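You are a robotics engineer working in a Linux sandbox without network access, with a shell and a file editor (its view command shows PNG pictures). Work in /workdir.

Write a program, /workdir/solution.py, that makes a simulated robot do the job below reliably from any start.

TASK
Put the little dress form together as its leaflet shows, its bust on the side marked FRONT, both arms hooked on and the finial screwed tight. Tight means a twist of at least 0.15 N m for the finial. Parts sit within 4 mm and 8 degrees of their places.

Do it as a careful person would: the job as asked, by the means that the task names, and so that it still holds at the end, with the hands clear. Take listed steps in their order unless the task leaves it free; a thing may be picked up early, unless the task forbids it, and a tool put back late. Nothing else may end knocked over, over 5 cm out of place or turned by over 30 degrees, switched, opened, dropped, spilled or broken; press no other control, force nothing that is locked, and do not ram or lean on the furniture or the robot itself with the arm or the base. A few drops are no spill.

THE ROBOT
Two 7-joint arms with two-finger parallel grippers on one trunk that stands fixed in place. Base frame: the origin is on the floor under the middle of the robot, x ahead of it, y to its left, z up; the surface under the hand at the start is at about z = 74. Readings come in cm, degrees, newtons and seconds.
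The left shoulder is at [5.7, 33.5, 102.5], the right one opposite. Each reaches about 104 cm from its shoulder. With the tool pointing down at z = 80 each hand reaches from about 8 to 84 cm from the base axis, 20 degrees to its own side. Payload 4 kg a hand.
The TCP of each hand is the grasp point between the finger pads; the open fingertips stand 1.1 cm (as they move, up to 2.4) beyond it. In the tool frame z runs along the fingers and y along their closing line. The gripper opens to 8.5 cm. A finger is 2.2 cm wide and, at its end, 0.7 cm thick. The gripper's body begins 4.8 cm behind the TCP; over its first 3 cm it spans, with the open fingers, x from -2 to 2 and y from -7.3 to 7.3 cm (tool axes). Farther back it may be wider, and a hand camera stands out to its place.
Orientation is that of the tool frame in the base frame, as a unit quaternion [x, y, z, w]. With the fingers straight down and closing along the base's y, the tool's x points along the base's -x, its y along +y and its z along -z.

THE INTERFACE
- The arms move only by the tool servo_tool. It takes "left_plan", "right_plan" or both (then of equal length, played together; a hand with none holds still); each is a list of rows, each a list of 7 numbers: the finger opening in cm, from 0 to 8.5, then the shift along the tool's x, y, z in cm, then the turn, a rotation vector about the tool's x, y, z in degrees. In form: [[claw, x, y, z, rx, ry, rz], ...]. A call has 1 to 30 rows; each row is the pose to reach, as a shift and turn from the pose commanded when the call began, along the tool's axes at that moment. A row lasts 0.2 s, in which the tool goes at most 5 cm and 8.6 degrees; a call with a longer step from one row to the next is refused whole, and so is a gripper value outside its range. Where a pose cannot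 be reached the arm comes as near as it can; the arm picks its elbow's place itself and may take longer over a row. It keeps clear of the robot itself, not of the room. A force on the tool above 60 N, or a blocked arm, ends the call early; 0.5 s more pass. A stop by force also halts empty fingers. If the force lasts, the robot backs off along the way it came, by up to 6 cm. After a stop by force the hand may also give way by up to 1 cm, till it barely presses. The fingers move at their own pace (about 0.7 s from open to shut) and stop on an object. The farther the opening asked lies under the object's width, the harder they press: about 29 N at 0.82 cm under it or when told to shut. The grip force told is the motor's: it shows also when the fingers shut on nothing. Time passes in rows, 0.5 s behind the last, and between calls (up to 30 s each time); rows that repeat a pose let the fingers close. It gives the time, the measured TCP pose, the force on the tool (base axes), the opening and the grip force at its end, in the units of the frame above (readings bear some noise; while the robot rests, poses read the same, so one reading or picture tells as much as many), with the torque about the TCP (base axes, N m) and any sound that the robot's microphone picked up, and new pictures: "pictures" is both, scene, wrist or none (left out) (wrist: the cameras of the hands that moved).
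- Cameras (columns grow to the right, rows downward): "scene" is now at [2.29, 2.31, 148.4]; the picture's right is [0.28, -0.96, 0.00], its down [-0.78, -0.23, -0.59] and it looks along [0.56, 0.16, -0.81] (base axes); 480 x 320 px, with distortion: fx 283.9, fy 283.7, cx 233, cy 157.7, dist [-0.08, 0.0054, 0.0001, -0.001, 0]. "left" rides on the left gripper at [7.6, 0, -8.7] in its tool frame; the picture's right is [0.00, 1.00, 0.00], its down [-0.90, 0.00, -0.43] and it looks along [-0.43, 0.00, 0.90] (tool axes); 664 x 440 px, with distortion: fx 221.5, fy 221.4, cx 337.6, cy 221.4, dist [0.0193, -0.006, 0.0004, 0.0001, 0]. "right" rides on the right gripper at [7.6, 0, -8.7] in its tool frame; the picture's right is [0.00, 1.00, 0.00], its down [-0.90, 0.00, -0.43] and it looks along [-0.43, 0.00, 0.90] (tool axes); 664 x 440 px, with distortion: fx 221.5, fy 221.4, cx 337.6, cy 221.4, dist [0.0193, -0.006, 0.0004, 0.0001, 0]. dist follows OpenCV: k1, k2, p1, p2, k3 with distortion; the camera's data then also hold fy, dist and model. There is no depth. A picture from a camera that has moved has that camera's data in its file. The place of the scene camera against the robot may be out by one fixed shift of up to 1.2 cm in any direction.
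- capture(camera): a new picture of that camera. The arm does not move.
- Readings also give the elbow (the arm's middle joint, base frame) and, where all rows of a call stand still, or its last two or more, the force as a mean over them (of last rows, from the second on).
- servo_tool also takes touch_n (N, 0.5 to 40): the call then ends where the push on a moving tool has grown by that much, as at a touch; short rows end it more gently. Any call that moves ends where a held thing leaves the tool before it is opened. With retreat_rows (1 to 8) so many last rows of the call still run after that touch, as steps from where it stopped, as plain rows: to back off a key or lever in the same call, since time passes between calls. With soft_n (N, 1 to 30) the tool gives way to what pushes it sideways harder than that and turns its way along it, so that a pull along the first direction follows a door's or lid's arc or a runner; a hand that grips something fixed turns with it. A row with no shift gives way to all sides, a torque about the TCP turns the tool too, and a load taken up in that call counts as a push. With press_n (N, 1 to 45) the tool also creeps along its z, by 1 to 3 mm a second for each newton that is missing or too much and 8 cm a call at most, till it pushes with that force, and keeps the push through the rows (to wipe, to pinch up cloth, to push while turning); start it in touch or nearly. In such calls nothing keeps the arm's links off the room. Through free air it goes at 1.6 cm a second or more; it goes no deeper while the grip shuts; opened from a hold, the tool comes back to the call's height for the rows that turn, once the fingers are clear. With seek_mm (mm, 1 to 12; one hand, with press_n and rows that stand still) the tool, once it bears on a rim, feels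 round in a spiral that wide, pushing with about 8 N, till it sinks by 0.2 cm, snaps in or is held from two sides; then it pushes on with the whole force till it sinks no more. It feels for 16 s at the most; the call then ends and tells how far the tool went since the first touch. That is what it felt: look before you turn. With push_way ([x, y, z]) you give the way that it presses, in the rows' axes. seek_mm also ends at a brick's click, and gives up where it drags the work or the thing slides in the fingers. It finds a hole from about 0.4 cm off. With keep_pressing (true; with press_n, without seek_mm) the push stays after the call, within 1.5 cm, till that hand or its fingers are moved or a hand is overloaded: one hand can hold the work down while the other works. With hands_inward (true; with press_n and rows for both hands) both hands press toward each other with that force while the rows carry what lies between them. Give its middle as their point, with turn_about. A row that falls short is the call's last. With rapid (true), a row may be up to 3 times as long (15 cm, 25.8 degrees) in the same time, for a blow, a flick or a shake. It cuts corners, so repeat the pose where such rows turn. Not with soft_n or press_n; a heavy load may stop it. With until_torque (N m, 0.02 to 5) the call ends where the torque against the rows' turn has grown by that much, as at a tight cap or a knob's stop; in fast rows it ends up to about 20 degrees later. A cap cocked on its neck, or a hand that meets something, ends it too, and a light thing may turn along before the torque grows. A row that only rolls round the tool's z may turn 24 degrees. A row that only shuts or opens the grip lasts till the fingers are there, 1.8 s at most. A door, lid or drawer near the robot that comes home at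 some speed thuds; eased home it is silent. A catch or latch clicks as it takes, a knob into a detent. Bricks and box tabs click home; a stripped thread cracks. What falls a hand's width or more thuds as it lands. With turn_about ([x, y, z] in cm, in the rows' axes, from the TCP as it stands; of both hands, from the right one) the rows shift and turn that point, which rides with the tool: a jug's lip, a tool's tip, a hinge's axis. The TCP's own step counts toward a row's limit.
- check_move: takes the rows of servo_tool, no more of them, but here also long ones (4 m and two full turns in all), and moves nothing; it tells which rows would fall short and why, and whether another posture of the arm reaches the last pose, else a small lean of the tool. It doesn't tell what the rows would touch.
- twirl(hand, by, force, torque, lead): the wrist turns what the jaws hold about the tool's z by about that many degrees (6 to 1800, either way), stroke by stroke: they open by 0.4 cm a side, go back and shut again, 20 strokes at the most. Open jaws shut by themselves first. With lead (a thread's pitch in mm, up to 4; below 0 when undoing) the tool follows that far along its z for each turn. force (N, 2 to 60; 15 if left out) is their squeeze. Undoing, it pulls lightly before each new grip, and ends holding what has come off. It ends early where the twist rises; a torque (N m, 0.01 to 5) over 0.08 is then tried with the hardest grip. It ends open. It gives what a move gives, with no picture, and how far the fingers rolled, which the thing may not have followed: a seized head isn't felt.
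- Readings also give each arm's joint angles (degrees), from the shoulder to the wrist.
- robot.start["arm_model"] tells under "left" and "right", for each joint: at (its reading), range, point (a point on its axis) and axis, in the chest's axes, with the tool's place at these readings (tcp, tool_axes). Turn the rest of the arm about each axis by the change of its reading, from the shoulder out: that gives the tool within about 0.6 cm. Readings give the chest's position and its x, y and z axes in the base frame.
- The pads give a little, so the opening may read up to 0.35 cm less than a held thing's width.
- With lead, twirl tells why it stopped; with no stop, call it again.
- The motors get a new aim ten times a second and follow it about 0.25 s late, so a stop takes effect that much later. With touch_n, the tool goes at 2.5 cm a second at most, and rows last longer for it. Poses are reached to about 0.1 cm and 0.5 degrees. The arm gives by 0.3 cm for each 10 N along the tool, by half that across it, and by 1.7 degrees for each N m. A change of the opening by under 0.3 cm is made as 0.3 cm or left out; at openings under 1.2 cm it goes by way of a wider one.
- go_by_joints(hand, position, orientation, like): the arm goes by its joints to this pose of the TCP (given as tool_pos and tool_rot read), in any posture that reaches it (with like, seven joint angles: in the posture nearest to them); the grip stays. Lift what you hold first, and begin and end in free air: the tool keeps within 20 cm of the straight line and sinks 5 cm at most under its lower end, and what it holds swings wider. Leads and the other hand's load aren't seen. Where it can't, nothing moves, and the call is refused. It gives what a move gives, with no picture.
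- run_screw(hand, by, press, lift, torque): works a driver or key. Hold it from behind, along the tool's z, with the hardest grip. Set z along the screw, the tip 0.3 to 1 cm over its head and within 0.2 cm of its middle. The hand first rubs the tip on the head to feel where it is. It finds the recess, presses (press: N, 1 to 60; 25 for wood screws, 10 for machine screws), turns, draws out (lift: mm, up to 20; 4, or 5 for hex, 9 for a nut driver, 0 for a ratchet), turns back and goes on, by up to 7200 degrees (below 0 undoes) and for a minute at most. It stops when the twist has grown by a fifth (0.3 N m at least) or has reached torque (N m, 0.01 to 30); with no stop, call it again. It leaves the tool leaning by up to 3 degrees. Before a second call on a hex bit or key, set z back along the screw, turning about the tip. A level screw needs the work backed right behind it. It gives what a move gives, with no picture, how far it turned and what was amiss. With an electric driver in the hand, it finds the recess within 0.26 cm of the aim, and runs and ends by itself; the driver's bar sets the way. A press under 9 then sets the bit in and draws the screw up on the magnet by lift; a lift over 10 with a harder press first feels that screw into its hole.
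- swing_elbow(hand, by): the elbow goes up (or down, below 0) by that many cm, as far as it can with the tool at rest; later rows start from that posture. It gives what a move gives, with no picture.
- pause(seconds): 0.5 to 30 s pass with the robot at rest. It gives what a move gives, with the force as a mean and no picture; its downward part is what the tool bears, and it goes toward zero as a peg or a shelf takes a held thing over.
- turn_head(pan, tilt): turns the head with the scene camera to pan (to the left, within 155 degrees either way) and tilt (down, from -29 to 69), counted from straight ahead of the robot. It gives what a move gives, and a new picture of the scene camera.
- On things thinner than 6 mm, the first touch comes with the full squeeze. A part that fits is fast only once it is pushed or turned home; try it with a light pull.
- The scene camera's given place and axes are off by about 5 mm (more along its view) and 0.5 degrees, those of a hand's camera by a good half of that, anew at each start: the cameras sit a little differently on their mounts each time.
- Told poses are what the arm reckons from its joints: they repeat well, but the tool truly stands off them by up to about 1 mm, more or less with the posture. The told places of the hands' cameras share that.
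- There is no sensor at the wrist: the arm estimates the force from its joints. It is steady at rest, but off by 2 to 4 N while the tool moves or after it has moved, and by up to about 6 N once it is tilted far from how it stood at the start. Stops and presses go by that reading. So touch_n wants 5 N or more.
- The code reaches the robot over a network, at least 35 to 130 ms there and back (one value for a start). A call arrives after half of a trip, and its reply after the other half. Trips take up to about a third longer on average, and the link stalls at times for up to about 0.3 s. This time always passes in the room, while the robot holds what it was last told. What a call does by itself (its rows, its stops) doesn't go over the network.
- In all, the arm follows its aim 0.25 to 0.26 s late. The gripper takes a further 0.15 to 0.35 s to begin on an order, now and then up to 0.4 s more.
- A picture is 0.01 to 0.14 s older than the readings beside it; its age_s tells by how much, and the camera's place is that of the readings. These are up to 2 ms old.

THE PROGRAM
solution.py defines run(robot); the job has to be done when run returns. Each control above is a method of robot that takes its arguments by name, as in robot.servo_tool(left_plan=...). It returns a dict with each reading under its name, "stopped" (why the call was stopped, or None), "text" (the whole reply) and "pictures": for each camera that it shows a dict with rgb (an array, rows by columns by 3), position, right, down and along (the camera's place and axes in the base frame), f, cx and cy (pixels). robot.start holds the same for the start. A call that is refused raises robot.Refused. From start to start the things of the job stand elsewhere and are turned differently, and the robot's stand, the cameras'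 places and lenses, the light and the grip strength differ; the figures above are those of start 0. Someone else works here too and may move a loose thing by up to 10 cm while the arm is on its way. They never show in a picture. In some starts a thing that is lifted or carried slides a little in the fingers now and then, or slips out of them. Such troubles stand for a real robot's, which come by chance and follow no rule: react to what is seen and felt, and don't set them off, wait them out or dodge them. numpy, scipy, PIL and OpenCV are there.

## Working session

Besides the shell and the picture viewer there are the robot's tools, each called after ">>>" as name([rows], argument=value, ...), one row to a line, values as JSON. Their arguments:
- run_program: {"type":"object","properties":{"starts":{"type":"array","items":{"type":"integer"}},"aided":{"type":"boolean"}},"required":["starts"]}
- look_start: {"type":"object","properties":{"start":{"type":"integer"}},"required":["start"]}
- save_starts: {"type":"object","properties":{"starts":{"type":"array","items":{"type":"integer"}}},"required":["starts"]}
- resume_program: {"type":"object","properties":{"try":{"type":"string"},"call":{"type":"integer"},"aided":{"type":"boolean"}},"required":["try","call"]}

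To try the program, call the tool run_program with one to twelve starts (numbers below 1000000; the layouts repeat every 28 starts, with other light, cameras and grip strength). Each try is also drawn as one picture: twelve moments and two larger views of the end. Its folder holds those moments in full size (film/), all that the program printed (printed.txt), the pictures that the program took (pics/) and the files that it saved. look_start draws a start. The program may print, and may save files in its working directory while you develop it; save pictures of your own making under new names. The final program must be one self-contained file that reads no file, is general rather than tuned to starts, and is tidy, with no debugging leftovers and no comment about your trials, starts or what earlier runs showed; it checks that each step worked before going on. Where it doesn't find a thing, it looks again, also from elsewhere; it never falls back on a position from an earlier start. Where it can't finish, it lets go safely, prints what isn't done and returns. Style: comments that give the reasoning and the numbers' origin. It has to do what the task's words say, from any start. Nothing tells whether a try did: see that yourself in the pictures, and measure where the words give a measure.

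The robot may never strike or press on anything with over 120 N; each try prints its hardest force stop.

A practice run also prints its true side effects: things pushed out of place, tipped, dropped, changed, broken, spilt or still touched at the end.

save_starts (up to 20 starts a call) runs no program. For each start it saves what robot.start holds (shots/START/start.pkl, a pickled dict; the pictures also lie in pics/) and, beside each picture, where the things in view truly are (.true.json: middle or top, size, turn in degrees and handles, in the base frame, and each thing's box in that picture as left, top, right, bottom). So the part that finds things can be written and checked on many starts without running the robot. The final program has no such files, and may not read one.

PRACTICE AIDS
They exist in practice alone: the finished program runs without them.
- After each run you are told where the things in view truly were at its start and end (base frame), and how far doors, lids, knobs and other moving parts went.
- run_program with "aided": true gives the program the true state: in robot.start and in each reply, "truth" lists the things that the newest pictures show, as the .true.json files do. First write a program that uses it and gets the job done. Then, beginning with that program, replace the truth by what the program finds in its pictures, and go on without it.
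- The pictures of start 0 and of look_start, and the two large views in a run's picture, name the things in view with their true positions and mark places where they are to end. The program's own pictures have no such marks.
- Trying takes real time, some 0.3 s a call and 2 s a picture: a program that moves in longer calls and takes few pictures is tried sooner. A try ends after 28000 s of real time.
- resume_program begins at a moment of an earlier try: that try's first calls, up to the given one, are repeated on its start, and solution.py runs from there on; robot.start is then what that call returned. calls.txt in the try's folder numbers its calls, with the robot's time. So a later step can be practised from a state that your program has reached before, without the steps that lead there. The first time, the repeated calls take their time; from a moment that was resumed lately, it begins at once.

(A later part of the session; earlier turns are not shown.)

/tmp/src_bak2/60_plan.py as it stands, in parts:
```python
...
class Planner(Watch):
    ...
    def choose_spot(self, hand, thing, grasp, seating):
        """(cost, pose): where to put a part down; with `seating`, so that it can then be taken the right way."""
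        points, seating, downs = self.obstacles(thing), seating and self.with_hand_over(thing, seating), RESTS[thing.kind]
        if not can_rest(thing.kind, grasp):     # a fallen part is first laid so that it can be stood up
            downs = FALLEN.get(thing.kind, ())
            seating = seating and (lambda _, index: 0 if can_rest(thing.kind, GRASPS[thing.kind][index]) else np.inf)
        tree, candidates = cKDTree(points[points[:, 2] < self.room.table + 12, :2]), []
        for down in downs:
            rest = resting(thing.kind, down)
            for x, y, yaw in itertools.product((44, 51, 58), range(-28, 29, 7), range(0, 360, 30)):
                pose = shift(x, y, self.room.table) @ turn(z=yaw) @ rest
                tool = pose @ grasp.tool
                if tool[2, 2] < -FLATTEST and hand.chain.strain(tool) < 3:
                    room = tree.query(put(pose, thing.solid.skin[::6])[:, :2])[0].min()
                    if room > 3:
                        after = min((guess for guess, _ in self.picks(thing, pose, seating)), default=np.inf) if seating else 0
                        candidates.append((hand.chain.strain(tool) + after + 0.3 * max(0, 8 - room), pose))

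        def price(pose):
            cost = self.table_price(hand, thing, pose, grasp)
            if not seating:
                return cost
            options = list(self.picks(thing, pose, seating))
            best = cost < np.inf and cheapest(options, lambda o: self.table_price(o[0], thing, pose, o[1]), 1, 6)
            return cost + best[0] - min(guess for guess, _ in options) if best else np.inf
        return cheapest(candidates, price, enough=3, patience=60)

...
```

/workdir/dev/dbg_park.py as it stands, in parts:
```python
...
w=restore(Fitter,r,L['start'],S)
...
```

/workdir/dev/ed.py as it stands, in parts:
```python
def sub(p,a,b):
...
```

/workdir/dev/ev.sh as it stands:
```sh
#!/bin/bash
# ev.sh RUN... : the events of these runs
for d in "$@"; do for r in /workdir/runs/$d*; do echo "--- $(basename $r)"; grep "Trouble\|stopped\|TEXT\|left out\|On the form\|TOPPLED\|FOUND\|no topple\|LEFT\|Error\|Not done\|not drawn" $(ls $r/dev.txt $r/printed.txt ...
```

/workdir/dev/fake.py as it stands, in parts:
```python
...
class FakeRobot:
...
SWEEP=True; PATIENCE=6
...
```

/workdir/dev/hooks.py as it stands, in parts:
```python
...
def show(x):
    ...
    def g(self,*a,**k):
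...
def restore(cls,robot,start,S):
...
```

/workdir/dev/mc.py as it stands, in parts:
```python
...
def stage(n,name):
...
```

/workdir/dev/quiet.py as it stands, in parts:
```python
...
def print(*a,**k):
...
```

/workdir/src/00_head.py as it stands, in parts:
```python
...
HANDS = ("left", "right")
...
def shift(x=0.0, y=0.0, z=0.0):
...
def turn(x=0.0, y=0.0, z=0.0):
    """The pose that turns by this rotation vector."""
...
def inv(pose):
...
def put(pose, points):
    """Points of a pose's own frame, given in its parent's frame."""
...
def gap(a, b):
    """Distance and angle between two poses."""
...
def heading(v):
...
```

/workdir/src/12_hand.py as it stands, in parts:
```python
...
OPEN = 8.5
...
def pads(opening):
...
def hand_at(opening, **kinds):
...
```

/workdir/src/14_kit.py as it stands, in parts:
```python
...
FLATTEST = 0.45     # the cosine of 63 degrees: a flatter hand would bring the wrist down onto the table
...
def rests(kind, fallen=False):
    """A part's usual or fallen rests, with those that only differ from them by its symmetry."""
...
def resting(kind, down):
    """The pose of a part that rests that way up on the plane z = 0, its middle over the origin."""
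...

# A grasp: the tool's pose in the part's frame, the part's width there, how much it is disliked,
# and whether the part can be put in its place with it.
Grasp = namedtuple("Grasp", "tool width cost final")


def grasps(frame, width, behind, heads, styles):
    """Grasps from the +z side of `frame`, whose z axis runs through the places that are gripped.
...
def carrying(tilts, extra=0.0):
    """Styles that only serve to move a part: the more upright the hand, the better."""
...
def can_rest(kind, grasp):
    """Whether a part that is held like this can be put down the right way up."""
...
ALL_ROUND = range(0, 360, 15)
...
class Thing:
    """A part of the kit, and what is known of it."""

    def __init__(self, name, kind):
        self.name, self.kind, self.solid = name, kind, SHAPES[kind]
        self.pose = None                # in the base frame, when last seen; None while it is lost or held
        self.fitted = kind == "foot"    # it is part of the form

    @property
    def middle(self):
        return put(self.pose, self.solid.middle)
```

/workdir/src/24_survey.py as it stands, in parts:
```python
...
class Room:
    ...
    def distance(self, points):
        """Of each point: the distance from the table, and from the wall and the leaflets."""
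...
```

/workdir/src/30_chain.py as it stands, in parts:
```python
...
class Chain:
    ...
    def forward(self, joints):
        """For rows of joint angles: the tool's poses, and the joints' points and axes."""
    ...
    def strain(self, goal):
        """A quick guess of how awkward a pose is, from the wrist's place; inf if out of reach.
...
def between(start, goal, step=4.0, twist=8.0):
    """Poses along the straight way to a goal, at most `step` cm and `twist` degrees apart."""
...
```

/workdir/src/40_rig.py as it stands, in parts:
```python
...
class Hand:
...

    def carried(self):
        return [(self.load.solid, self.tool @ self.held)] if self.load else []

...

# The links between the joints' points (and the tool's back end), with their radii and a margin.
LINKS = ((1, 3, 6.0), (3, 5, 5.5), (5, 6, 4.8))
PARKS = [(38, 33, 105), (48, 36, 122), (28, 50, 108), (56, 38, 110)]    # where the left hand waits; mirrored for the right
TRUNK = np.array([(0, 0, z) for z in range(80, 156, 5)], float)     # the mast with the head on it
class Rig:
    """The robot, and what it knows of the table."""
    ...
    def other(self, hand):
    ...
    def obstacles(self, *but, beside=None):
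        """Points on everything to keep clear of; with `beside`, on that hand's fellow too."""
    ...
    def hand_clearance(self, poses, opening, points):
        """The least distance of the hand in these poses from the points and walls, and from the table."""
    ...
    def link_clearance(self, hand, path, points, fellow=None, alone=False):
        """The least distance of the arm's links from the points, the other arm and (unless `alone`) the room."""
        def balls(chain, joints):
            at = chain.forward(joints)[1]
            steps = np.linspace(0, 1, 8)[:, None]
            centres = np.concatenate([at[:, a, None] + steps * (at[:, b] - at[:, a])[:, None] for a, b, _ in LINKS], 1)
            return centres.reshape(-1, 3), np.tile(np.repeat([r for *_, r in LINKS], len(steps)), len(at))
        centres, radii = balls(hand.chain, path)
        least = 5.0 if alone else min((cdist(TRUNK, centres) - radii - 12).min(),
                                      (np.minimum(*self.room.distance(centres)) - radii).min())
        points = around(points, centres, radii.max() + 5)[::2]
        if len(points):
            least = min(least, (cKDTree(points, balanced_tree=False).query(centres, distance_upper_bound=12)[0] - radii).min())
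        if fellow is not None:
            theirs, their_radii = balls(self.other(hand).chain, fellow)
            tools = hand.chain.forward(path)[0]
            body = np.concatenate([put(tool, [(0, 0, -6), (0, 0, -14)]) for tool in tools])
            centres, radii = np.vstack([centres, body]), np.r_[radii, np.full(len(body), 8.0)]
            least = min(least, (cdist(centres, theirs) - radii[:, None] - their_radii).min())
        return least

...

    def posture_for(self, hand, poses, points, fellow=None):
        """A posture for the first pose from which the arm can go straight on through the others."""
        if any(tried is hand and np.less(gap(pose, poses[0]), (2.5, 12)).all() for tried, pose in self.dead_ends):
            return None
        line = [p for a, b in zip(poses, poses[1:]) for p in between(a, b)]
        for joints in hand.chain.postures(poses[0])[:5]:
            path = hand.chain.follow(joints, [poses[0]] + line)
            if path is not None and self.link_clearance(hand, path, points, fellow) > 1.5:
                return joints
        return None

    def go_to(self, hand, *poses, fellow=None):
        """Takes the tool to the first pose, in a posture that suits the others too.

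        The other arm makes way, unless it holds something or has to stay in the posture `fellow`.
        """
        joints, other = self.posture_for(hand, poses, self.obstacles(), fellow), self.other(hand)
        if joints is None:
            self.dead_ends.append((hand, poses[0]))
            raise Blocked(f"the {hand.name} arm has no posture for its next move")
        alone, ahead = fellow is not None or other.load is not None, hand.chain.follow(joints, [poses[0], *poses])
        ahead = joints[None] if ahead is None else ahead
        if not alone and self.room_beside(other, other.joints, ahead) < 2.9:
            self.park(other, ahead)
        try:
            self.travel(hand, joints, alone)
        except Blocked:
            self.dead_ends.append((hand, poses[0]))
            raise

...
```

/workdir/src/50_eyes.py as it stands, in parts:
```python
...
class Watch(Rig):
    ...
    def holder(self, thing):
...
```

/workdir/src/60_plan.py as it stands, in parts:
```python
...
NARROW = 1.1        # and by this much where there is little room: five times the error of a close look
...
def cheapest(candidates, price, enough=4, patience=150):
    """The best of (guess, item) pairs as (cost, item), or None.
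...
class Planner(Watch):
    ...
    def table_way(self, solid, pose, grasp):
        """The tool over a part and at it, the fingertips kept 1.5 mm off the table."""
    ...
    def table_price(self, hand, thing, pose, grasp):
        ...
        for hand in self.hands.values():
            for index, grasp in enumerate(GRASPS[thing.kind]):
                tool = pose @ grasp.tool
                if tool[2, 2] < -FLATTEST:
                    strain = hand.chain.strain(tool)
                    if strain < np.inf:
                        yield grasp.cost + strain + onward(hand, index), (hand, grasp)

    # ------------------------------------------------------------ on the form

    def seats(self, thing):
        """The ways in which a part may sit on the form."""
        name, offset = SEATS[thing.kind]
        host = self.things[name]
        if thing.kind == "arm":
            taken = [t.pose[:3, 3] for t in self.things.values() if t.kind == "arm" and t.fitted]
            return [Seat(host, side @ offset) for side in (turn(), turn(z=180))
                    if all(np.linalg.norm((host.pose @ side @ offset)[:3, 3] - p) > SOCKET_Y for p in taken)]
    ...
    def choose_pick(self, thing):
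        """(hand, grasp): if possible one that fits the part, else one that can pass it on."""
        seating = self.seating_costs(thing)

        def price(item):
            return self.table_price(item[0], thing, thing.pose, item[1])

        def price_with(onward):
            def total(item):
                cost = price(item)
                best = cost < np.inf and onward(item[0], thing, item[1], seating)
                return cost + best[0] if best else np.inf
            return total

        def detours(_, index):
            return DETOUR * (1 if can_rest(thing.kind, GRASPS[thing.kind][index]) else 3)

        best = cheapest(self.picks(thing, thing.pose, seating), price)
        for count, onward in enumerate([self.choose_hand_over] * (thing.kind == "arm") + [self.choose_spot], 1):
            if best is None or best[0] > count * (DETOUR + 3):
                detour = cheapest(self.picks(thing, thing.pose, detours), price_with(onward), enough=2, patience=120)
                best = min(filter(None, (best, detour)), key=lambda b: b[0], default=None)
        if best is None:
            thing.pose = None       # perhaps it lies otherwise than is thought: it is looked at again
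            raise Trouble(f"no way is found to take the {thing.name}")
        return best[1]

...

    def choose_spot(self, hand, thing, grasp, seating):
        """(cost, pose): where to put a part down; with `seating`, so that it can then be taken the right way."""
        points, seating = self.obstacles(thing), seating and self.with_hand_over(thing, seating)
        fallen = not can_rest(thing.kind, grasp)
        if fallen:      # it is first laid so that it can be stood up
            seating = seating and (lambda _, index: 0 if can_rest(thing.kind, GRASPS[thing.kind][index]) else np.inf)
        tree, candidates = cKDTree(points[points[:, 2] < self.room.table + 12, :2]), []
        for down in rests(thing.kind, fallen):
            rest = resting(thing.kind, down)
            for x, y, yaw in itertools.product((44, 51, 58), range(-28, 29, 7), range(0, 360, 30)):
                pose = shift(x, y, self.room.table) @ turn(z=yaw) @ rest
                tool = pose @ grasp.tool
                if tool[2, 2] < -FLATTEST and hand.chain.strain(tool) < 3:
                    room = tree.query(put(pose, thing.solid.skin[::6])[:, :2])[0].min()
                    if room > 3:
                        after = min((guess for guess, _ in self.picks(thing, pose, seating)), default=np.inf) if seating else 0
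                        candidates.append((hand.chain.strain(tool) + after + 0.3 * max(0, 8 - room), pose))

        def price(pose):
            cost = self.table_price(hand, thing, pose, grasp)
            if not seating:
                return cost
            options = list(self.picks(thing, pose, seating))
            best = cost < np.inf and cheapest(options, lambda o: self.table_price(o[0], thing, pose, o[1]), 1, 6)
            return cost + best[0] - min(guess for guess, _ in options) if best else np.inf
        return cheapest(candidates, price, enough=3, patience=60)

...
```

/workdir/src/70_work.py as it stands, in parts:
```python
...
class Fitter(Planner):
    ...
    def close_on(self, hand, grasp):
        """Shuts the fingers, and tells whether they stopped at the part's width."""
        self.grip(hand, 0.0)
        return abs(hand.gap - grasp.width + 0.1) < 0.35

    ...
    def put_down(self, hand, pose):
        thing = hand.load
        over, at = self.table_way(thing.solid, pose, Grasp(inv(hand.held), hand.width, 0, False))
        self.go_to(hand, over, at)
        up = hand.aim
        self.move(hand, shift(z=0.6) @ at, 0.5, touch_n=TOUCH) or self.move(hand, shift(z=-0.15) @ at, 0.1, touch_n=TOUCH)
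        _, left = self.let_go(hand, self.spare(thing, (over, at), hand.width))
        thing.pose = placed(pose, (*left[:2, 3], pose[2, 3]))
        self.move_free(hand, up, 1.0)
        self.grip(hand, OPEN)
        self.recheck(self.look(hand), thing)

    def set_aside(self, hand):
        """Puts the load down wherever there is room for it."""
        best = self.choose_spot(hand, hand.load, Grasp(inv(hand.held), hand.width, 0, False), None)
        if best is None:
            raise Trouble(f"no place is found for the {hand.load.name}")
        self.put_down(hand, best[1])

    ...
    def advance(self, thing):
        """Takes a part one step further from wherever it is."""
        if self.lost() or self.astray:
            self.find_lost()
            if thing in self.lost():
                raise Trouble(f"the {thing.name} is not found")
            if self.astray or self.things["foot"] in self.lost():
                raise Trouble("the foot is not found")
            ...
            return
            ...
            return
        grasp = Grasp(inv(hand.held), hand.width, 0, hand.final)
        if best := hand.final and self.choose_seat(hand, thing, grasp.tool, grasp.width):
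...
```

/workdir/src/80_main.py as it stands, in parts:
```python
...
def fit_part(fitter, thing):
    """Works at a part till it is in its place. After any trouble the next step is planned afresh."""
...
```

View /workdir/runs/028_start43/film.png

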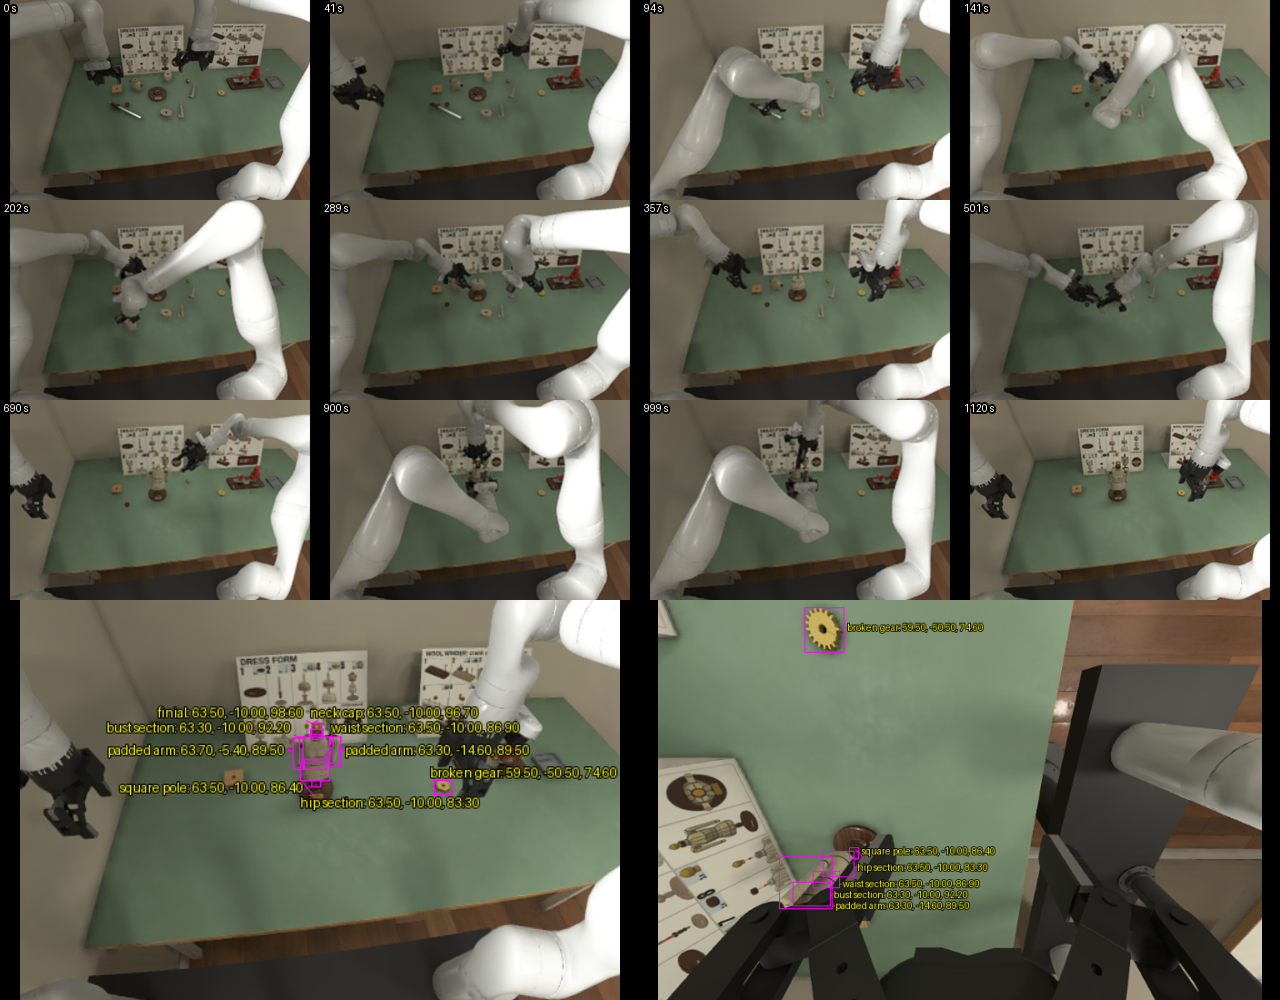

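```bash
cd /workdir && cat > dev/dbg43.py <<'E'
exec(open('dev/dbg_park.py').read().split("for h in w.hands.values():\n    pts")[0])
print('left wall',w.room.left)
for k,S in L['states'].items():
    if k in (237,258,261,274):
        h=w.hands['left']; q=S['hands']['left']['joints']; print(k,q,h.chain.forward(q)[1][0][[1,3,5]].round(1).tolist(), show(S['hands']['left']['tool']))
leg=Rig.leg
def leg2(self,hand,posture,halvings=2):
    print('leg',hand.name,posture,hand.chain.forward(posture)[1][0][[3,5]].round(1).tolist()); leg(self,hand,posture,halvings)
Rig.leg=leg2
th=w.things['arm 2']; hand,g=w.choose_pick(th); w.go_to(hand,*w.table_way(th.solid,th.pose,g))
E
python3 dev/dbg43.py 028_start43 258
python3 - <<'E'
import pickle,glob
for f in sorted(glob.glob('/workdir/runs/028*/log.pkl')):
    L=pickle.load(open(f,'rb')); S=list(L['states'].values())[0]
    print(f,S['room']['left'],S['things']['foot'][0][:2,3].round(1))
E
```

```text
left wall 49.600000000001785
237 [ -4.2  51.4 -16.3  89.6 -47.1  57.3  31. ] [[6.0, 33.5, 102.5], [38.7, 35.9, 128.9], [58.2, 27.9, 105.6]] <[52.9  4.4 86.1] head -103 tilt 51 cam down>
258 [ -6.5  49.5 -28.1  70.9 -34.2  57.4  97.2] [[6.0, 33.5, 102.5], [37.5, 37.2, 130.0], [63.7, 25.5, 117.0]] <[63.6  1.6 97.3] head -90 tilt 50 cam up>
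261 [-26.8  26.4 -31.3  79.4 -39.9  78.9  97.7] [[5.8, 33.5, 102.5], [22.2, 41.8, 140.3], [52.8, 38.7, 133.9]] <[ 52.9  14.2 115. ] head -90 tilt 52 cam up>
274 [ 49.   71.7 -11.4  37.2  32.6  37.3 134.4] [[6.4, 33.3, 102.5], [32.6, 3.2, 115.8], [48.7, -22.0, 106.1]] <[ 64.2 -33.1  81.8] head -35 tilt 38 cam down>
[258 t=0 cpu=1] go_to left <[ 64.2 -33.1  81.8] head -34 tilt 39 cam down>
leg left [-22.44  31.3  -30.26  77.29 -38.59  74.56  97.57] [[25.7, 41.8, 138.6], [55.8, 36.9, 130.9]]
leg left [-38.38  13.09 -32.41  83.68 -42.99  91.73  97.95] [[12.8, 39.2, 143.5], [44.1, 41.8, 141.0]]
leg left [ -8.94  30.6  -26.3   64.26 -18.78  79.23 112.62] [[26.8, 36.9, 138.8], [57.1, 28.3, 137.8]]
leg left [ 20.5   48.1  -20.19  44.85   5.42  66.73 127.29] [[35.4, 22.6, 130.7], [60.9, 4.2, 130.3]]
leg left [ 49.93  65.61 -14.08  25.44  29.63  54.22 141.97] [[31.0, 4.1, 120.0], [48.1, -22.3, 119.9]]
leg left [ 50.    71.57  -9.55  37.57  32.7   37.08 133.  ] [[32.1, 2.8, 115.9], [48.1, -22.3, 105.9]]
/workdir/runs/028_start39/log.pkl 50.00000000000179 [ 68.5 -10. ]
/workdir/runs/028_start40/log.pkl 59.60000000000193 [63.5  0.1]
/workdir/runs/028_start41/log.pkl 49.600000000001785 [ 68.5 -10. ]
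/workdir/runs/028_start42/log.pkl 49.600000000001785 [ 63.5 -10. ]
/workdir/runs/028_start43/log.pkl 49.600000000001785 [ 63.5 -10. ]
/workdir/runs/028_start45/log.pkl 49.600000000001785 [ 63.5 -10. ]
/workdir/runs/028_start46/log.pkl 54.40000000000185 [63.4 -5. ]
/workdir/runs/028_start47/log.pkl 59.60000000000193 [63.5  0. ]
/workdir/runs/028_start48/log.pkl 49.600000000001785 [63.5 -9.9]
/workdir/runs/028_start50/log.pkl 49.600000000001785 [ 63.5 -10. ]
/workdir/runs/028_start51/log.pkl 59.60000000000193 [68.5 -0. ]
/workdir/runs/028_start52/log.pkl 49.20000000000178 [ 63.5 -10. ]
```

```bash
cd /workdir && grep -h -o "arm was blocked ([^)]*)" runs/*/printed.txt runs/*/dev.txt | sort | uniq -c; grep -l "arm was blocked" runs/*/printed.txt; python3 - <<'E'
import pickle,glob
for n in range(28):
    s=pickle.load(open(f'/workdir/shots/{n}/start.pkl','rb'))
    import json
    T=[x for f in glob.glob(f'/workdir/shots/{n}/pics/*.true.json') for x in (lambda t:t if isinstance(t,list) else t['things'])(json.load(open(f))) if x['name']=='dress form foot']
    print(n,T[0]['centre'],'wall',T[0]['centre'][1]+59.6,s['left_elbow'],round(T[0]['centre'][1]+59.6-s['left_elbow'][1],1))
E
```

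```text
      3 arm was blocked (upper arm on something outside)
runs/028_start43/printed.txt
0 [63.5, 0.0, 75.3] wall 59.6 [21.19, 42.49, 140.62] 17.1
1 [63.5, 0.0, 75.3] wall 59.6 [20.09, 35.42, 142.11] 24.2
2 [68.5, -10.0, 75.3] wall 49.6 [26.39, 36.68, 139.09] 12.9
3 [63.5, 5.0, 75.3] wall 64.6 [23.4, 52.59, 135.4] 12.0
4 [68.5, -5.0, 75.3] wall 54.6 [21.0, 34.1, 141.8] 20.5
5 [63.5, 0.0, 75.3] wall 59.6 [19.51, 48.9, 139.02] 10.7
6 [63.5, -10.0, 75.3] wall 49.6 [15.5, 34.08, 143.49] 15.5
7 [63.5, -10.0, 75.3] wall 49.6 [18.5, 31.7, 142.68] 17.9
8 [63.5, -5.0, 75.3] wall 54.6 [25.51, 41.09, 138.89] 13.5
9 [68.5, -10.0, 75.3] wall 49.6 [25.41, 38.49, 139.4] 11.1
10 [63.5, -10.0, 75.3] wall 49.6 [17.89, 35.09, 142.82] 14.5
11 [68.5, -10.0, 75.3] wall 49.6 [18.09, 32.8, 142.81] 16.8
12 [63.5, 0.0, 75.3] wall 59.6 [24.92, 38.1, 139.7] 21.5
13 [68.5, -10.0, 75.3] wall 49.6 [18.5, 33.8, 142.69] 15.8
14 [63.5, -10.0, 75.3] wall 49.6 [16.4, 34.78, 143.2] 14.8
15 [63.5, -10.0, 75.3] wall 49.6 [18.3, 33.91, 142.68] 15.7
16 [68.5, 0.0, 75.3] wall 59.6 [22.1, 25.51, 140.7] 34.1
17 [63.5, -10.0, 75.3] wall 49.6 [20.8, 35.29, 141.79] 14.3
18 [63.5, -5.0, 75.3] wall 54.6 [19.68, 40.99, 141.51] 13.6
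19 [63.5, 0.0, 75.3] wall 59.6 [22.0, 39.21, 140.88] 20.4
20 [63.5, -10.0, 75.3] wall 49.6 [28.18, 32.42, 138.19] 17.2
21 [68.5, -10.0, 75.3] wall 49.6 [13.19, 33.19, 143.9] 16.4
22 [63.5, -10.0, 75.3] wall 49.6 [24.09, 36.48, 140.3] 13.1
23 [68.5, 0.0, 75.3] wall 59.6 [27.09, 44.09, 137.2] 15.5
24 [63.5, -10.0, 75.3] wall 49.6 [28.2, 32.1, 138.2] 17.5
25 [63.5, -5.0, 75.3] wall 54.6 [25.0, 45.39, 138.0] 9.2
26 [63.5, -10.0, 75.3] wall 49.6 [23.7, 37.2, 140.42] 12.4
27 [68.5, -10.0, 75.3] wall 49.6 [19.59, 34.61, 142.3] 15.0
```

View /workdir/runs/028_start43/film/02_94s.png

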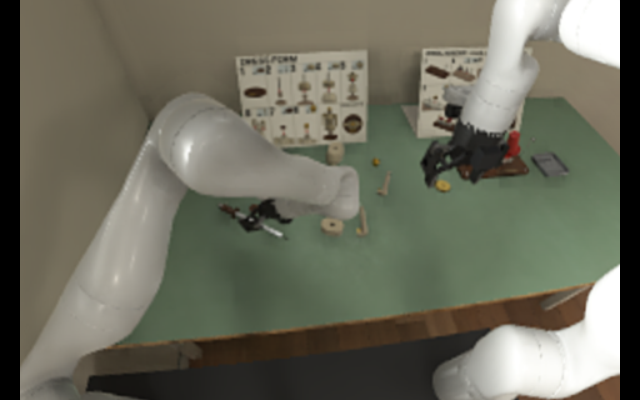

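```bash
cd /workdir && rm -rf /tmp/src_bak3 && cp -r src /tmp/src_bak3 && cat dev/ed.py && cat > /tmp/e1.py <<'E'
exec(open('dev/ed.py').read())
sub('src/40_rig.py','''# The links between the joints' points (and the tool's back end), with their radii and a margin.
LINKS = ((1, 3, 6.0), (3, 5, 5.5), (5, 6, 4.8))
''','''# An arm as a chain of balls: (from this joint's point, to that one, the share of the way, radius). The
# elbow and the wrist are each two housings side by side, and stand out well beyond the links.
BALLS = [(a, b, share, radius) for a, b, radius in ((1, 3, 6.0), (3, 5, 5.5)) for share in np.arange(1, 7) / 7]
BALLS += [(3, 3, 0, 8.5), (5, 5, 0, 6.3)] + [(5, 6, share, 4.8) for share in (0.4, 0.7, 1)]
''')
sub('src/40_rig.py','''            steps = np.linspace(0, 1, 8)[:, None]
            centres = np.concatenate([at[:, a, None] + steps * (at[:, b] - at[:, a])[:, None] for a, b, _ in LINKS], 1)
            return centres.reshape(-1, 3), np.tile(np.repeat([r for *_, r in LINKS], len(steps)), len(at))
''','''            return (np.vstack([at[:, a] + share * (at[:, b] - at[:, a]) for a, b, share, _ in BALLS]),
                    np.repeat([radius for *_, radius in BALLS], len(at)))
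''')
sub('src/40_rig.py','distance_upper_bound=12','distance_upper_bound=14')
sub('src/14_kit.py','''# A grasp: the tool's pose in the part's frame, the part's width there, how much it is disliked,
# and whether the part can be put in its place with it.
Grasp = namedtuple("Grasp", "tool width cost final")
''','''# A grasp: the tool's pose in the part's frame, the part's width there, how much it is disliked,
# whether the part can be put in its place with it, and by how much the width may turn out otherwise.
Grasp = namedtuple("Grasp", "tool width cost final play", defaults=[0, False, 0.35])
''')
sub('src/70_work.py','return abs(hand.gap - grasp.width + 0.1) < 0.35','return abs(hand.gap - grasp.width + 0.1) < grasp.play')
sub('src/70_work.py','Grasp(inv(hand.held), hand.width, 0, False))\n        self.go_to','hand.grasp)\n        self.go_to')
sub('src/70_work.py','Grasp(inv(hand.held), hand.width, 0, False), None)','hand.grasp, None)')
sub('src/70_work.py','grasp = Grasp(inv(hand.held), hand.width, 0, hand.final)','grasp = hand.grasp')
sub('src/40_rig.py','''    def carried(self):''','''    @property
    def grasp(self):
        """How it holds its load."""
        return Grasp(inv(self.held), self.width)

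    def carried(self):''')
sub('src/60_plan.py','''    # ------------------------------------------------------------ on the form
''','''    def snatches(self, thing):
        """Like `picks`, but from all sides of a part just as it lies. It may well turn between the pads."""
        x, y, z = thing.middle
        for head in ALL_ROUND:
            frame = inv(thing.pose) @ shift(x, y, max(self.room.table + 0.2, z - 1.0)) @ turn(z=head)
            across = put(inv(frame), thing.solid.points)[:, 1]
            width, frame = np.ptp(across), frame @ shift(y=(across.max() + across.min()) / 2)
            for grasp, hand in itertools.product(grasps(frame, width, 0.3, [0], carrying((0, 20, 40, 55))),
                                                 self.hands.values() if width + NARROW < OPEN else ()):
                yield (grasp.cost + 3 * width + hand.chain.strain(thing.pose @ grasp.tool),
                       (hand, grasp._replace(play=0.4 * width)))

    # ------------------------------------------------------------ on the form
''')
sub('src/60_plan.py','''        if best is None:
            thing.pose = None       # perhaps''','''        best = best or cheapest(self.snatches(thing), price, patience=400)
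        if best is None:
            thing.pose = None       # perhaps''')
E
python3 /tmp/e1.py; cat dev/mc2.py dev/lib.py
```

```text
def sub(p,a,b):
    p='/workdir/'+p; s=open(p).read(); assert s.count(a)>=1,(p,a); open(p,'w').write(s.replace(a,b))
# fallen parts, whole recovery in the fake robot: python3 dev/mc2.py "seeds" name down
import sys; A2=sys.argv[1:]; sys.argv=sys.argv[:1]
exec(open('dev/mc.py').read())
PATIENCE=10; SWEEP=False
for name,down in eval(A2[1]):
    bad=0; N=0; T=time.process_time(); puts=[]
    for n in eval(A2[0]):
        w=stage(n,name); thing=w.things[name]; rng=np.random.default_rng(n); thing.pose=displace(w,name,rng,down); N+=1; p=thing.pose
        out=io.StringIO(); w.tight=True
        with contextlib.redirect_stdout(out): ok=fit_part(w,thing)
        s=out.getvalue(); open(f'/tmp/mc2_{name}{down[0]}_{n}.txt','w').write(s); puts.append(s.count('put_down'))
        if not ok:
            bad+=1; print('  ',name,n,put(p,thing.solid.middle).round(1),'z head',round(heading(p[:3,2])),'foot',w.things['foot'].middle[:2].round(1),*dict.fromkeys(l for l in s.splitlines() if l.startswith('Trouble')),flush=True)
    print(name,down,bad,'of',N,'puts',puts,f'{time.process_time()-T:.0f}s',flush=True)
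import glob,pickle,sys,time
sys.path.insert(0,'dev')
for _f in sorted(glob.glob('src/*.py')): exec(compile(open(_f).read(),_f,'exec'))
from mont import *
np.set_printoptions(precision=2,suppress=True,linewidth=200)
def load_log(d):
    L=pickle.load(open(d+'/log.pkl','rb'))
    for v in L['views']: v['pic']['rgb']=cv2.imdecode(np.frombuffer(v['pic']['rgb'],np.uint8),1)
    return L
def as_view(v,mount=None):
    w=View(v['pic'],v['mount'] if mount is None else mount,v['tool'],v['gap'])
    w.hides=[(hand_at(v['gap'],with_camera=False),v['tool']),(hand_at(v['other'][1]),v['other'][0])]
    return w
```

```bash
cd /workdir && cat dev/mc.py && cat > dev/mc3.py <<'E'
# parts fallen near the form: python3 dev/mc3.py "seeds" "[(name,down)]" rmin rmax
import sys; A2=sys.argv[1:]; sys.argv=sys.argv[:1]
exec(open('dev/mc.py').read())
PATIENCE=12; SWEEP=False
def near_form(w,name,rng,down):
    th=w.things[name]; c=w.things['foot'].middle
    for _ in range(500):
        a=rng.uniform(0,360); r=rng.uniform(float(A2[2]),float(A2[3]))
        p=shift(c[0],c[1],74)@shift(*put(turn(z=a),(r,0,0)))@turn(z=rng.uniform(0,360))@resting(th.kind,down); sk=put(p,th.solid.skin)
        if cKDTree(w.obstacles(th)).query(sk)[0].min()>0.4 and w.room.distance(sk)[1].min()>0.5: return p
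for name,down in eval(A2[1]):
    bad=0; N=0; T=time.process_time(); puts=[]
    for n in eval(A2[0]):
        w=stage(n,name); thing=w.things[name]; rng=np.random.default_rng(n); p=thing.pose=near_form(w,name,rng,down); N+=1
        def find_lost(w=w,thing=thing): thing.pose=w.was
        w.find_lost=find_lost
        cp=w.choose_pick
        def choose_pick(t,w=w,cp=cp): w.was=t.pose; return cp(t)
        w.choose_pick=choose_pick
        out=io.StringIO(); w.tight=True
        with contextlib.redirect_stdout(out): ok=fit_part(w,thing)
        s=out.getvalue(); open(f'/tmp/mc3_{name}{down[-1]}_{n}.txt','w').write(s); puts.append(s.count('put_down'))
        if not ok:
            bad+=1; print('  ',name,n,put(p,thing.solid.middle).round(1),'z head',round(heading(p[:3,2])),'foot',w.things['foot'].middle[:2].round(1),*dict.fromkeys(l for l in s.splitlines() if l.startswith('Trouble')),flush=True)
    print(name,down,bad,'of',N,'puts',puts,f'{time.process_time()-T:.0f}s',flush=True)
E
(timeout 560 python3 dev/mc3.py "range(14)" "[('finial',(1,0,1.07))]" 7 16 > /tmp/a.txt 2>&1 &  timeout 560 python3 dev/mc3.py "range(14,28)" "[('finial',(1,0,-0.17))]" 7 16 > /tmp/b.txt 2>&1; wait); cat /tmp/a.txt /tmp/b.txt
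```

```text
# how often is there no way to take a displaced part: python3 dev/mc.py "seeds" "names" [rest index]
import sys; ARGS=sys.argv[1:]; sys.argv=sys.argv[:1]
exec(open('dev/fake.py').read())
def stage(n,name):
    with contextlib.redirect_stdout(io.StringIO()): w=Fake(n,0)
    for k in ORDER[:ORDER.index(name)]:
        t=w.things[k]; s=w.seats(t)[0]; t.pose=s.host.pose@s.offset; t.fitted=True
    return w
def displace(w,name,rng,down=None):
    thing=w.things[name]; m=thing.middle; keep=thing.pose
    for _ in range(500):
        p=keep if down is None else shift(m[0],m[1],74)@resting(thing.kind,down)
        p=shift(*put(turn(z=rng.uniform(0,360)),(rng.uniform(2,10),0,0)))@shift(*m)@turn(z=rng.uniform(-180,180)*(0.3 if thing.kind=='pole' else 1))@shift(*-m)@p
        sk=put(p,thing.solid.skin)
        if cKDTree(w.obstacles(thing)).query(sk)[0].min()>1 and w.room.distance(sk)[1].min()>1 and sk[:,0].min()>30: return p
if __name__=='__main__' and ARGS:
  for name in ARGS[1].split(','):
    bad=0; N=0; T=time.process_time()
    for n in eval(ARGS[0]):
        w=stage(n,name); thing=w.things[name]; keep=thing.pose; rng=np.random.default_rng(n)
        for k in range(3):
            thing.pose=keep; thing.pose=displace(w,name,rng,eval(ARGS[2]) if len(ARGS)>2 else None); N+=1
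            try: w.choose_pick(thing)
            except Trouble:
                bad+=1; near=cKDTree(w.obstacles(thing)).query(put(thing.pose,thing.solid.skin))[0].min()
                print('  ',name,n,k,thing.middle.round(1),'yaw',round(heading(thing.pose[:3,0 if thing.pose[2,2]>.9 else 2])),'foot',w.things['foot'].middle[:2].round(1),f'near {near:.1f} back {w.room.distance(put(thing.pose,thing.solid.skin))[1].min():.1f}',flush=True)
    print(name,bad,'of',N,f'{time.process_time()-T:.0f}s',flush=True)
   finial 4 [79.4 -9.1 75.4] z head -9 foot [68.5 -5. ] Trouble: no way is found to go on with the finial. Trouble: no place is found for the finial.
   finial 13 [ 78.2 -21.   75.4] z head -68 foot [ 68.5 -10. ] Trouble: no way is found to go on with the finial. Trouble: no place is found for the finial.
finial (1, 0, 1.07) 2 of 14 puts [2, 2, 2, 3, 0, 2, 2, 2, 2, 2, 2, 3, 2, 0] 228s
finial (1, 0, -0.17) 0 of 14 puts [1, 1, 2, 2, 1, 1, 1, 1, 2, 2, 1, 2, 2, 2] 222s
```

```bash
cd /workdir && cat > /tmp/e2.py <<'E'
exec(open('dev/ed.py').read())
sub('src/60_plan.py','''    def choose_spot(self, hand, thing, grasp, seating):''','''    def choose_spot(self, hand, thing, grasp, seating, fallen=False):''')
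sub('src/60_plan.py','''        fallen = not can_rest(thing.kind, grasp)
''','''        fallen = fallen or not can_rest(thing.kind, grasp)
''')
sub('src/70_work.py','''        best = self.choose_spot(hand, hand.load, hand.grasp, None)
''','''        best = (self.choose_spot(hand, hand.load, hand.grasp, None)
                or self.choose_spot(hand, hand.load, hand.grasp, None, fallen=True))
''')
E
python3 /tmp/e2.py; (timeout 560 python3 dev/mc3.py "[4,13]+list(range(14,24))" "[('finial',(1,0,1.07))]" 7 18 > /tmp/a.txt 2>&1 &  timeout 560 python3 dev/mc3.py "range(0,12)" "[('finial',(1,0,0.4)),('cap',(0,0,-1))]" 6.5 18 > /tmp/b.txt 2>&1; wait); cat /tmp/a.txt /tmp/b.txt
```

```text
   finial 4 [80.3 -9.4 75.4] z head -9 foot [68.5 -5. ] Trouble: no way is found to go on with the finial. Trouble: no place is found for the finial.
   finial 16 [57.8 -4.8 75.4] z head 34 foot [68.5  0. ] Trouble: no way is found to go on with the finial. Trouble: no place is found for the finial.
   finial 17 [ 68.4 -17.3  75.4] z head -159 foot [ 63.5 -10. ] Trouble: no way is found to go on with the finial. Trouble: no place is found for the finial.
   finial 23 [ 63.7 -13.2  75.4] z head 46 foot [68.5  0. ] Trouble: no way is found to go on with the finial. Trouble: no place is found for the finial.
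finial (1, 0, 1.07) 4 of 12 puts [0, 2, 2, 2, 0, 0, 2, 2, 2, 2, 2, 0] 188s
   finial 4 [80.1 -9.3 75.3] z head -9 foot [68.5 -5. ] Trouble: no way is found to go on with the finial. Trouble: no place is found for the finial.
   finial 11 [77.  -1.2 75.3] z head -143 foot [ 68.5 -10. ] Trouble: no way is found to go on with the finial. Trouble: no place is found for the finial.
finial (1, 0, 0.4) 2 of 12 puts [2, 1, 2, 2, 0, 1, 1, 1, 2, 2, 2, 0] 176s
cap (0, 0, -1) 0 of 12 puts [0, 0, 0, 0, 0, 0, 0, 0, 0, 0, 0, 0] 26s
```

```bash
cd /workdir && dev/ev.sh 028_start52 028_start39 028_start45; grep -n -B12 -A3 "bust has slipped" runs/028_start52/dev.txt | cut -c1-220; grep -n -B8 -A3 "no posture" runs/028_start39/dev.txt | cut -c1-220
```

```text
--- 028_start52
  [162] go_by_joints stopped: stopped (right hand): the held thing left the tool; the commanded pose is now the measured one {'left': array([ 1.2, -0.8, -0.2]), 'rig
Trouble: the bust has slipped out of the right hand.
   FOUND bust [ 67.62 -21.85  77.97] tilt 0.0 yaw -148.2 | err [-0.08  0.05 -0.03] true yaw -58.0 tilt 0 [ 0.  0. -1.]
  [224] servo_tool stopped: stopped in row 6 (right hand): the held thing left the tool; the commanded pose is now the measured one {'left': array([ 2.2, -2.2,  0.4]
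Trouble: the bust has slipped out of the right hand.
   FOUND bust [ 67.5  -21.32  77.98] tilt 0.0 yaw -147.7 | err [-0.   -0.02 -0.02] true yaw -58.0 tilt 0 [ 0.  0. -1.]
LEFT []
--- 028_start39
      2 Trouble: the right arm has no posture for its next move.
LEFT []
--- 028_start45
Trouble: the pole is no longer where it lay.
   FOUND pole [51.07 28.95 75.16] tilt 94.5 yaw 1.4 | err [ 0.07  0.15 -0.14] true yaw -89.0 tilt 95 [ 1.   -0.    0.08]
LEFT []
106-[145 t=307 cpu=120] park right
107-== state 147: bust
108-[147 t=313 cpu=121] pick bust right G(w2.65 c0.0 True)
109-[148 t=315 cpu=121] go_to right <[ 70.2 -23.5  88.8] head 29 tilt 15 cam down>
110-  [153|v40] recheck bust: sup 0.70/183 ch [-0.    0.01 -0.02  0.   -0.    0.2 ] [ 70.03 -23.63  78.02] tilt 0.0 yaw -150.7 | err [-0.07 -0.03  0.02] true yaw -61.0 tilt 0
111-  [153|v40] recheck arm 2: sup 0.00/0 ch [0. 0. 0. 0. 0. 0.] [ 56.57 -32.3   74.8 ] tilt 87.8 yaw -140.2 | err [-0.03 -0.    0.1 ] true yaw -121.0 tilt 88
112-  [159|v41] in hand bust: sup 0.75/225 ch [-0.04 -0.   -0.09  0.33 -0.1   0.13] [ 69.98 -23.68  82.97] tilt 0.2 yaw -150.5 | err [-0.02  0.02 -0.03] true yaw -61.0 tilt 0
113-== state 159: bust
114-[159 t=341 cpu=122] insert right Seat(pole 0)
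115-[159 t=341 cpu=122] go_to right <[ 63.6 -10.  110.3] head -2 tilt 15 cam down>
116-[159 t=341 cpu=122] park left [[ 11.98  36.78 -31.06  50.47 
117-  [162] go_by_joints stopped: stopped (right hand): the held thing left the tool; the commanded pose is now the measured one {'left': array([ 1.2, -0.8, -0.2]), 'right': array([0.7, 2.4, 7.2])}
118:Trouble: the bust has slipped out of the right hand.
119-== state 162: bust
120-[162 t=347 cpu=123] find_lost
121-[163 t=348 cpu=123] go_to left <[ 53.  15. 104.] head 90 tilt 0 cam down>
--
130-[194 t=408 cpu=124] park right
131-[197 t=443 cpu=159] go_to right <[ 67.6 -21.9  88. ] head 75 tilt 25 cam down>
132-[201 t=451 cpu=159] go_to right <[ 67.6 -21.9  94. ] head 0 tilt 25 cam down>
133-[206 t=467 cpu=159] go_to right <[ 67.6 -29.9  92. ] head -75 tilt 15 cam down>
134-[209 t=472 cpu=159] go_to right <[ 67.6 -21.9  88. ] head -180 tilt 0 cam down>
135-[212 t=479 cpu=160] park right
136-   FOUND bust [ 67.62 -21.85  77.97] tilt 0.0 yaw -148.2 | err [-0.08  0.05 -0.03] true yaw -58.0 tilt 0 [ 0.  0. -1.]
137-[214 t=483 cpu=199] pick bust right G(w2.65 c0.0 True)
138-[215 t=514 cpu=199] go_to right <[ 67.8 -21.7  88.7] head 32 tilt 15 cam down>
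139-  [219|v54] recheck bust: sup 0.73/184 ch [ 0.02 -0.01 -0.01  0.   -0.   -0.43] [ 67.64 -21.86  77.97] tilt 0.0 yaw -148.6 | err [-0.06  0.04 -0.03] true yaw -58.0 tilt 0
140-  [219|v54] recheck arm 2: sup 0.00/0 ch [0. 0. 0. 0. 0. 0.] [ 56.57 -32.3   74.8 ] tilt 87.8 yaw -140.2 | err [-0.03 -0.    0.1 ] true yaw -121.0 tilt 88
141-  [224] servo_tool stopped: stopped in row 6 (right hand): the held thing left the tool; the commanded pose is now the measured one {'left': array([ 2.2, -2.2,  0.4]), 'right': array([ 0.8,  1.6, -1.1])}
142:Trouble: the bust has slipped out of the right hand.
143-== state 224: bust
144-[224 t=534 cpu=199] find_lost
145-[225 t=534 cpu=199] go_to left <[ 41.  36. 105.] head 90 tilt 0 cam down>
178-[253 t=522 cpu=134] go_to left <[ 64.6 -30.6  81.8] head -11 tilt 38 cam down>
179-[253 t=522 cpu=134] park right [[ 54.72  77.64  -9.56  22.96 
180-  [261|v63] recheck arm 2: sup 0.90/195 ch [ 0.03 -0.03  0.03  0.32 -0.02  0.05] [ 63.   -30.17  74.76] tilt 87.9 yaw -110.6 | err [0.   0.03 0.06] true yaw -93.0 tilt 88
181-  [267|v64] in hand arm 2: sup 0.77/170 ch [ 0.   -0.01  0.05 -0.01  0.2  -0.46] [ 62.92 -30.19  79.86] tilt 87.6 yaw -113.6 | err [-0.08  0.01  0.06] true yaw -93.0 tilt 88
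182-== state 267: arm 2
183-[267 t=550 cpu=135] hand_over left <[49. 14. 85.] head -90 tilt 40 cam up> G(w1.8 c0.0 True)
184-[267 t=550 cpu=135] go_to left <[49. 14. 85.] head -90 tilt 40 cam up>
185-[273 t=571 cpu=135] go_to right <[41.1 11.3 93.7] head 47 tilt 31 cam up>
186:Trouble: the right arm has no posture for its next move.
187-[273 t=571 cpu=135] park left [[-16.1  18.6 -20.6  53.    6.
188-[275 t=577 cpu=135] park left
189-[275 t=577 cpu=136] park right
190-== state 277: arm 2
191-[277 t=581 cpu=136] hand_over left <[49.  0. 85.] head -90 tilt 40 cam up> G(w1.8 c0.0 True)
192-[277 t=581 cpu=136] go_to left <[49.  0. 85.] head -90 tilt 40 cam up>
193-[281 t=596 cpu=136] go_to right <[44.2 -4.3 95.2] head 84 tilt 26 cam up>
194:Trouble: the right arm has no posture for its next move.
195-[281 t=596 cpu=136] park left [[-20.3   3.1 -20.9 102.9   1.
196-[283 t=601 cpu=136] park left
197-[283 t=601 cpu=136] park right
```

```bash
cd /workdir && cat > /tmp/e3.py <<'E'
exec(open('dev/ed.py').read())
sub('src/60_plan.py','''    def choose_spot(self, hand, thing, grasp, seating, fallen=False):''','''    def can_lay(self, thing, grasp, down):
        """Whether a part that is held like this can be laid that way up, with the hand clear of the table."""
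        _, tool = self.table_way(thing.solid, shift(z=self.room.table) @ resting(thing.kind, down), grasp)
        return tool[2, 2] < -FLATTEST and put(tool, hand_at(grasp.width + NARROW).points)[:, 2].min() >= self.room.table

    def choose_spot(self, hand, thing, grasp, seating):''')
sub('src/60_plan.py','''        fallen = fallen or not can_rest(thing.kind, grasp)
        if fallen:      # it is first laid so that it can be stood up
''','''        downs = [down for down in rests(thing.kind) if self.can_lay(thing, grasp, down)]
        if not downs:       # it is first laid so that it can be stood up
            downs = [down for down in rests(thing.kind, True) if self.can_lay(thing, grasp, down)]
''')
sub('src/60_plan.py','''        for down in rests(thing.kind, fallen):
''','''        for down in downs:
''')
sub('src/60_plan.py','''if tool[2, 2] < -FLATTEST and hand.chain.strain(tool) < 3:''','''if hand.chain.strain(tool) < 3:''')
sub('src/70_work.py','''        best = (self.choose_spot(hand, hand.load, hand.grasp, None)
                or self.choose_spot(hand, hand.load, hand.grasp, None, fallen=True))
''','''        best = self.choose_spot(hand, hand.load, hand.grasp, None)
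''')
sub('src/40_rig.py','''    def posture_for(self, hand, poses, points, fellow=None):''','''    def posture_for(self, hand, poses, points, fellow=None, room=1.5):''')
sub('src/40_rig.py','''self.link_clearance(hand, path, points, fellow) > 1.5:''','''self.link_clearance(hand, path, points, fellow) > room:''')
sub('src/40_rig.py','''        joints, other = self.posture_for(hand, poses, self.obstacles(), fellow), self.other(hand)
        if joints is None:
''','''        joints, other = self.posture_for(hand, poses, self.obstacles(), fellow), self.other(hand)
        if joints is None:      # things stand a little otherwise than when the move was planned
            joints = self.posture_for(hand, poses, self.obstacles(), fellow, 0.7)
        if joints is None:
''')
E
python3 /tmp/e3.py; (timeout 560 python3 dev/mc3.py "[4,13]+list(range(14,24))" "[('finial',(1,0,1.07))]" 7 18 > /tmp/a.txt 2>&1 &  timeout 560 python3 dev/mc3.py "range(0,12)" "[('finial',(1,0,0.4)),('hip',(0,0,1))]" 6.5 18 > /tmp/b.txt 2>&1; wait); cat /tmp/a.txt /tmp/b.txt
```

```text
   finial 4 [80.3 -9.4 75.4] z head -9 foot [68.5 -5. ] Trouble: no way is found to go on with the finial. Trouble: no place is found for the finial.
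finial (1, 0, 1.07) 1 of 12 puts [0, 2, 2, 2, 2, 3, 2, 2, 2, 2, 2, 2] 201s
finial (1, 0, 0.4) 0 of 12 puts [2, 1, 2, 2, 2, 1, 1, 1, 2, 2, 2, 2] 172s
hip (0, 0, 1) 0 of 12 puts [1, 1, 1, 1, 1, 2, 1, 1, 1, 1, 1, 1] 59s
```

```bash
cd /workdir && head -20 /tmp/mc3_finial1.07_4.txt | cut -c1-200; cat > /tmp/d.py <<'E'
import sys; sys.argv=['x']
exec(open('dev/fake.py').read())
start,S,name=pickle.load(open('/tmp/adv_4.pkl','rb'))
r=FakeRobot(start)
for h in HANDS: r.q[h]=S['hands'][h]['joints'].copy(); r.aim[h]=S['hands'][h]['aim']; r.gap[h]=S['hands'][h]['gap']
w=restore(Fitter,r,start,S); th=w.things[name]; h=w.holder(th); g=h.grasp
print(g.width,[(d,w.can_lay(th,g,d)) for d in rests('finial',True)])
for d in rests('finial',True):
    if w.can_lay(th,g,d):
        p=shift(51,-14,74)@resting('finial',d); poses=w.table_way(th.solid,p,g); print(show(poses[1]),w.hand_clearance(between(*poses, 1.5), g.width + NARROW, put(p, th.solid.skin)), w.table_price(h,th,p,g))
E
python3 /tmp/d.py
```

```text
== state 2: finial
[2 t=10 cpu=1] pick finial right G(w2.901138317675815 c0.7 False)
[3 t=12 cpu=1] go_to right <[80.2 -9.4 82. ] head 45 tilt 20 cam up>
== state 12: finial
Trouble: no way is found to go on with the finial.
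== state 12: finial
Trouble: no way is found to go on with the finial.
== state 12: finial
Trouble: no way is found to go on with the finial.
Trouble: no place is found for the finial.
== state 12: finial
Trouble: no way is found to go on with the finial.
== state 12: finial
Trouble: no way is found to go on with the finial.
Trouble: no place is found for the finial.
== state 12: finial
Trouble: no way is found to go on with the finial.
== state 12: finial
Trouble: no way is found to go on with the finial.
Trouble: no place is found for the finial.
2.801138317675815 [(array([-1.  ,  0.  , -0.17]), np.False_), (array([-1. ,  0. ,  0.4]), np.False_), (array([-1.  ,  0.  ,  1.07]), np.False_), (array([ 1.  ,  0.  , -0.17]), np.False_), (array([1. , 0. , 0.4]), np.True_), (array([1.  , 0.  , 1.07]), np.True_)]
<[ 50.2 -14.   77.1] head 25 tilt 40 cam up> (np.float64(0.03643719555903613), np.float64(0.036830953124947996)) inf
<[ 50.9 -14.   76.9] head 54 tilt 20 cam up> (np.float64(0.499430841162092), np.float64(0.5085620520291059)) 0.0
```

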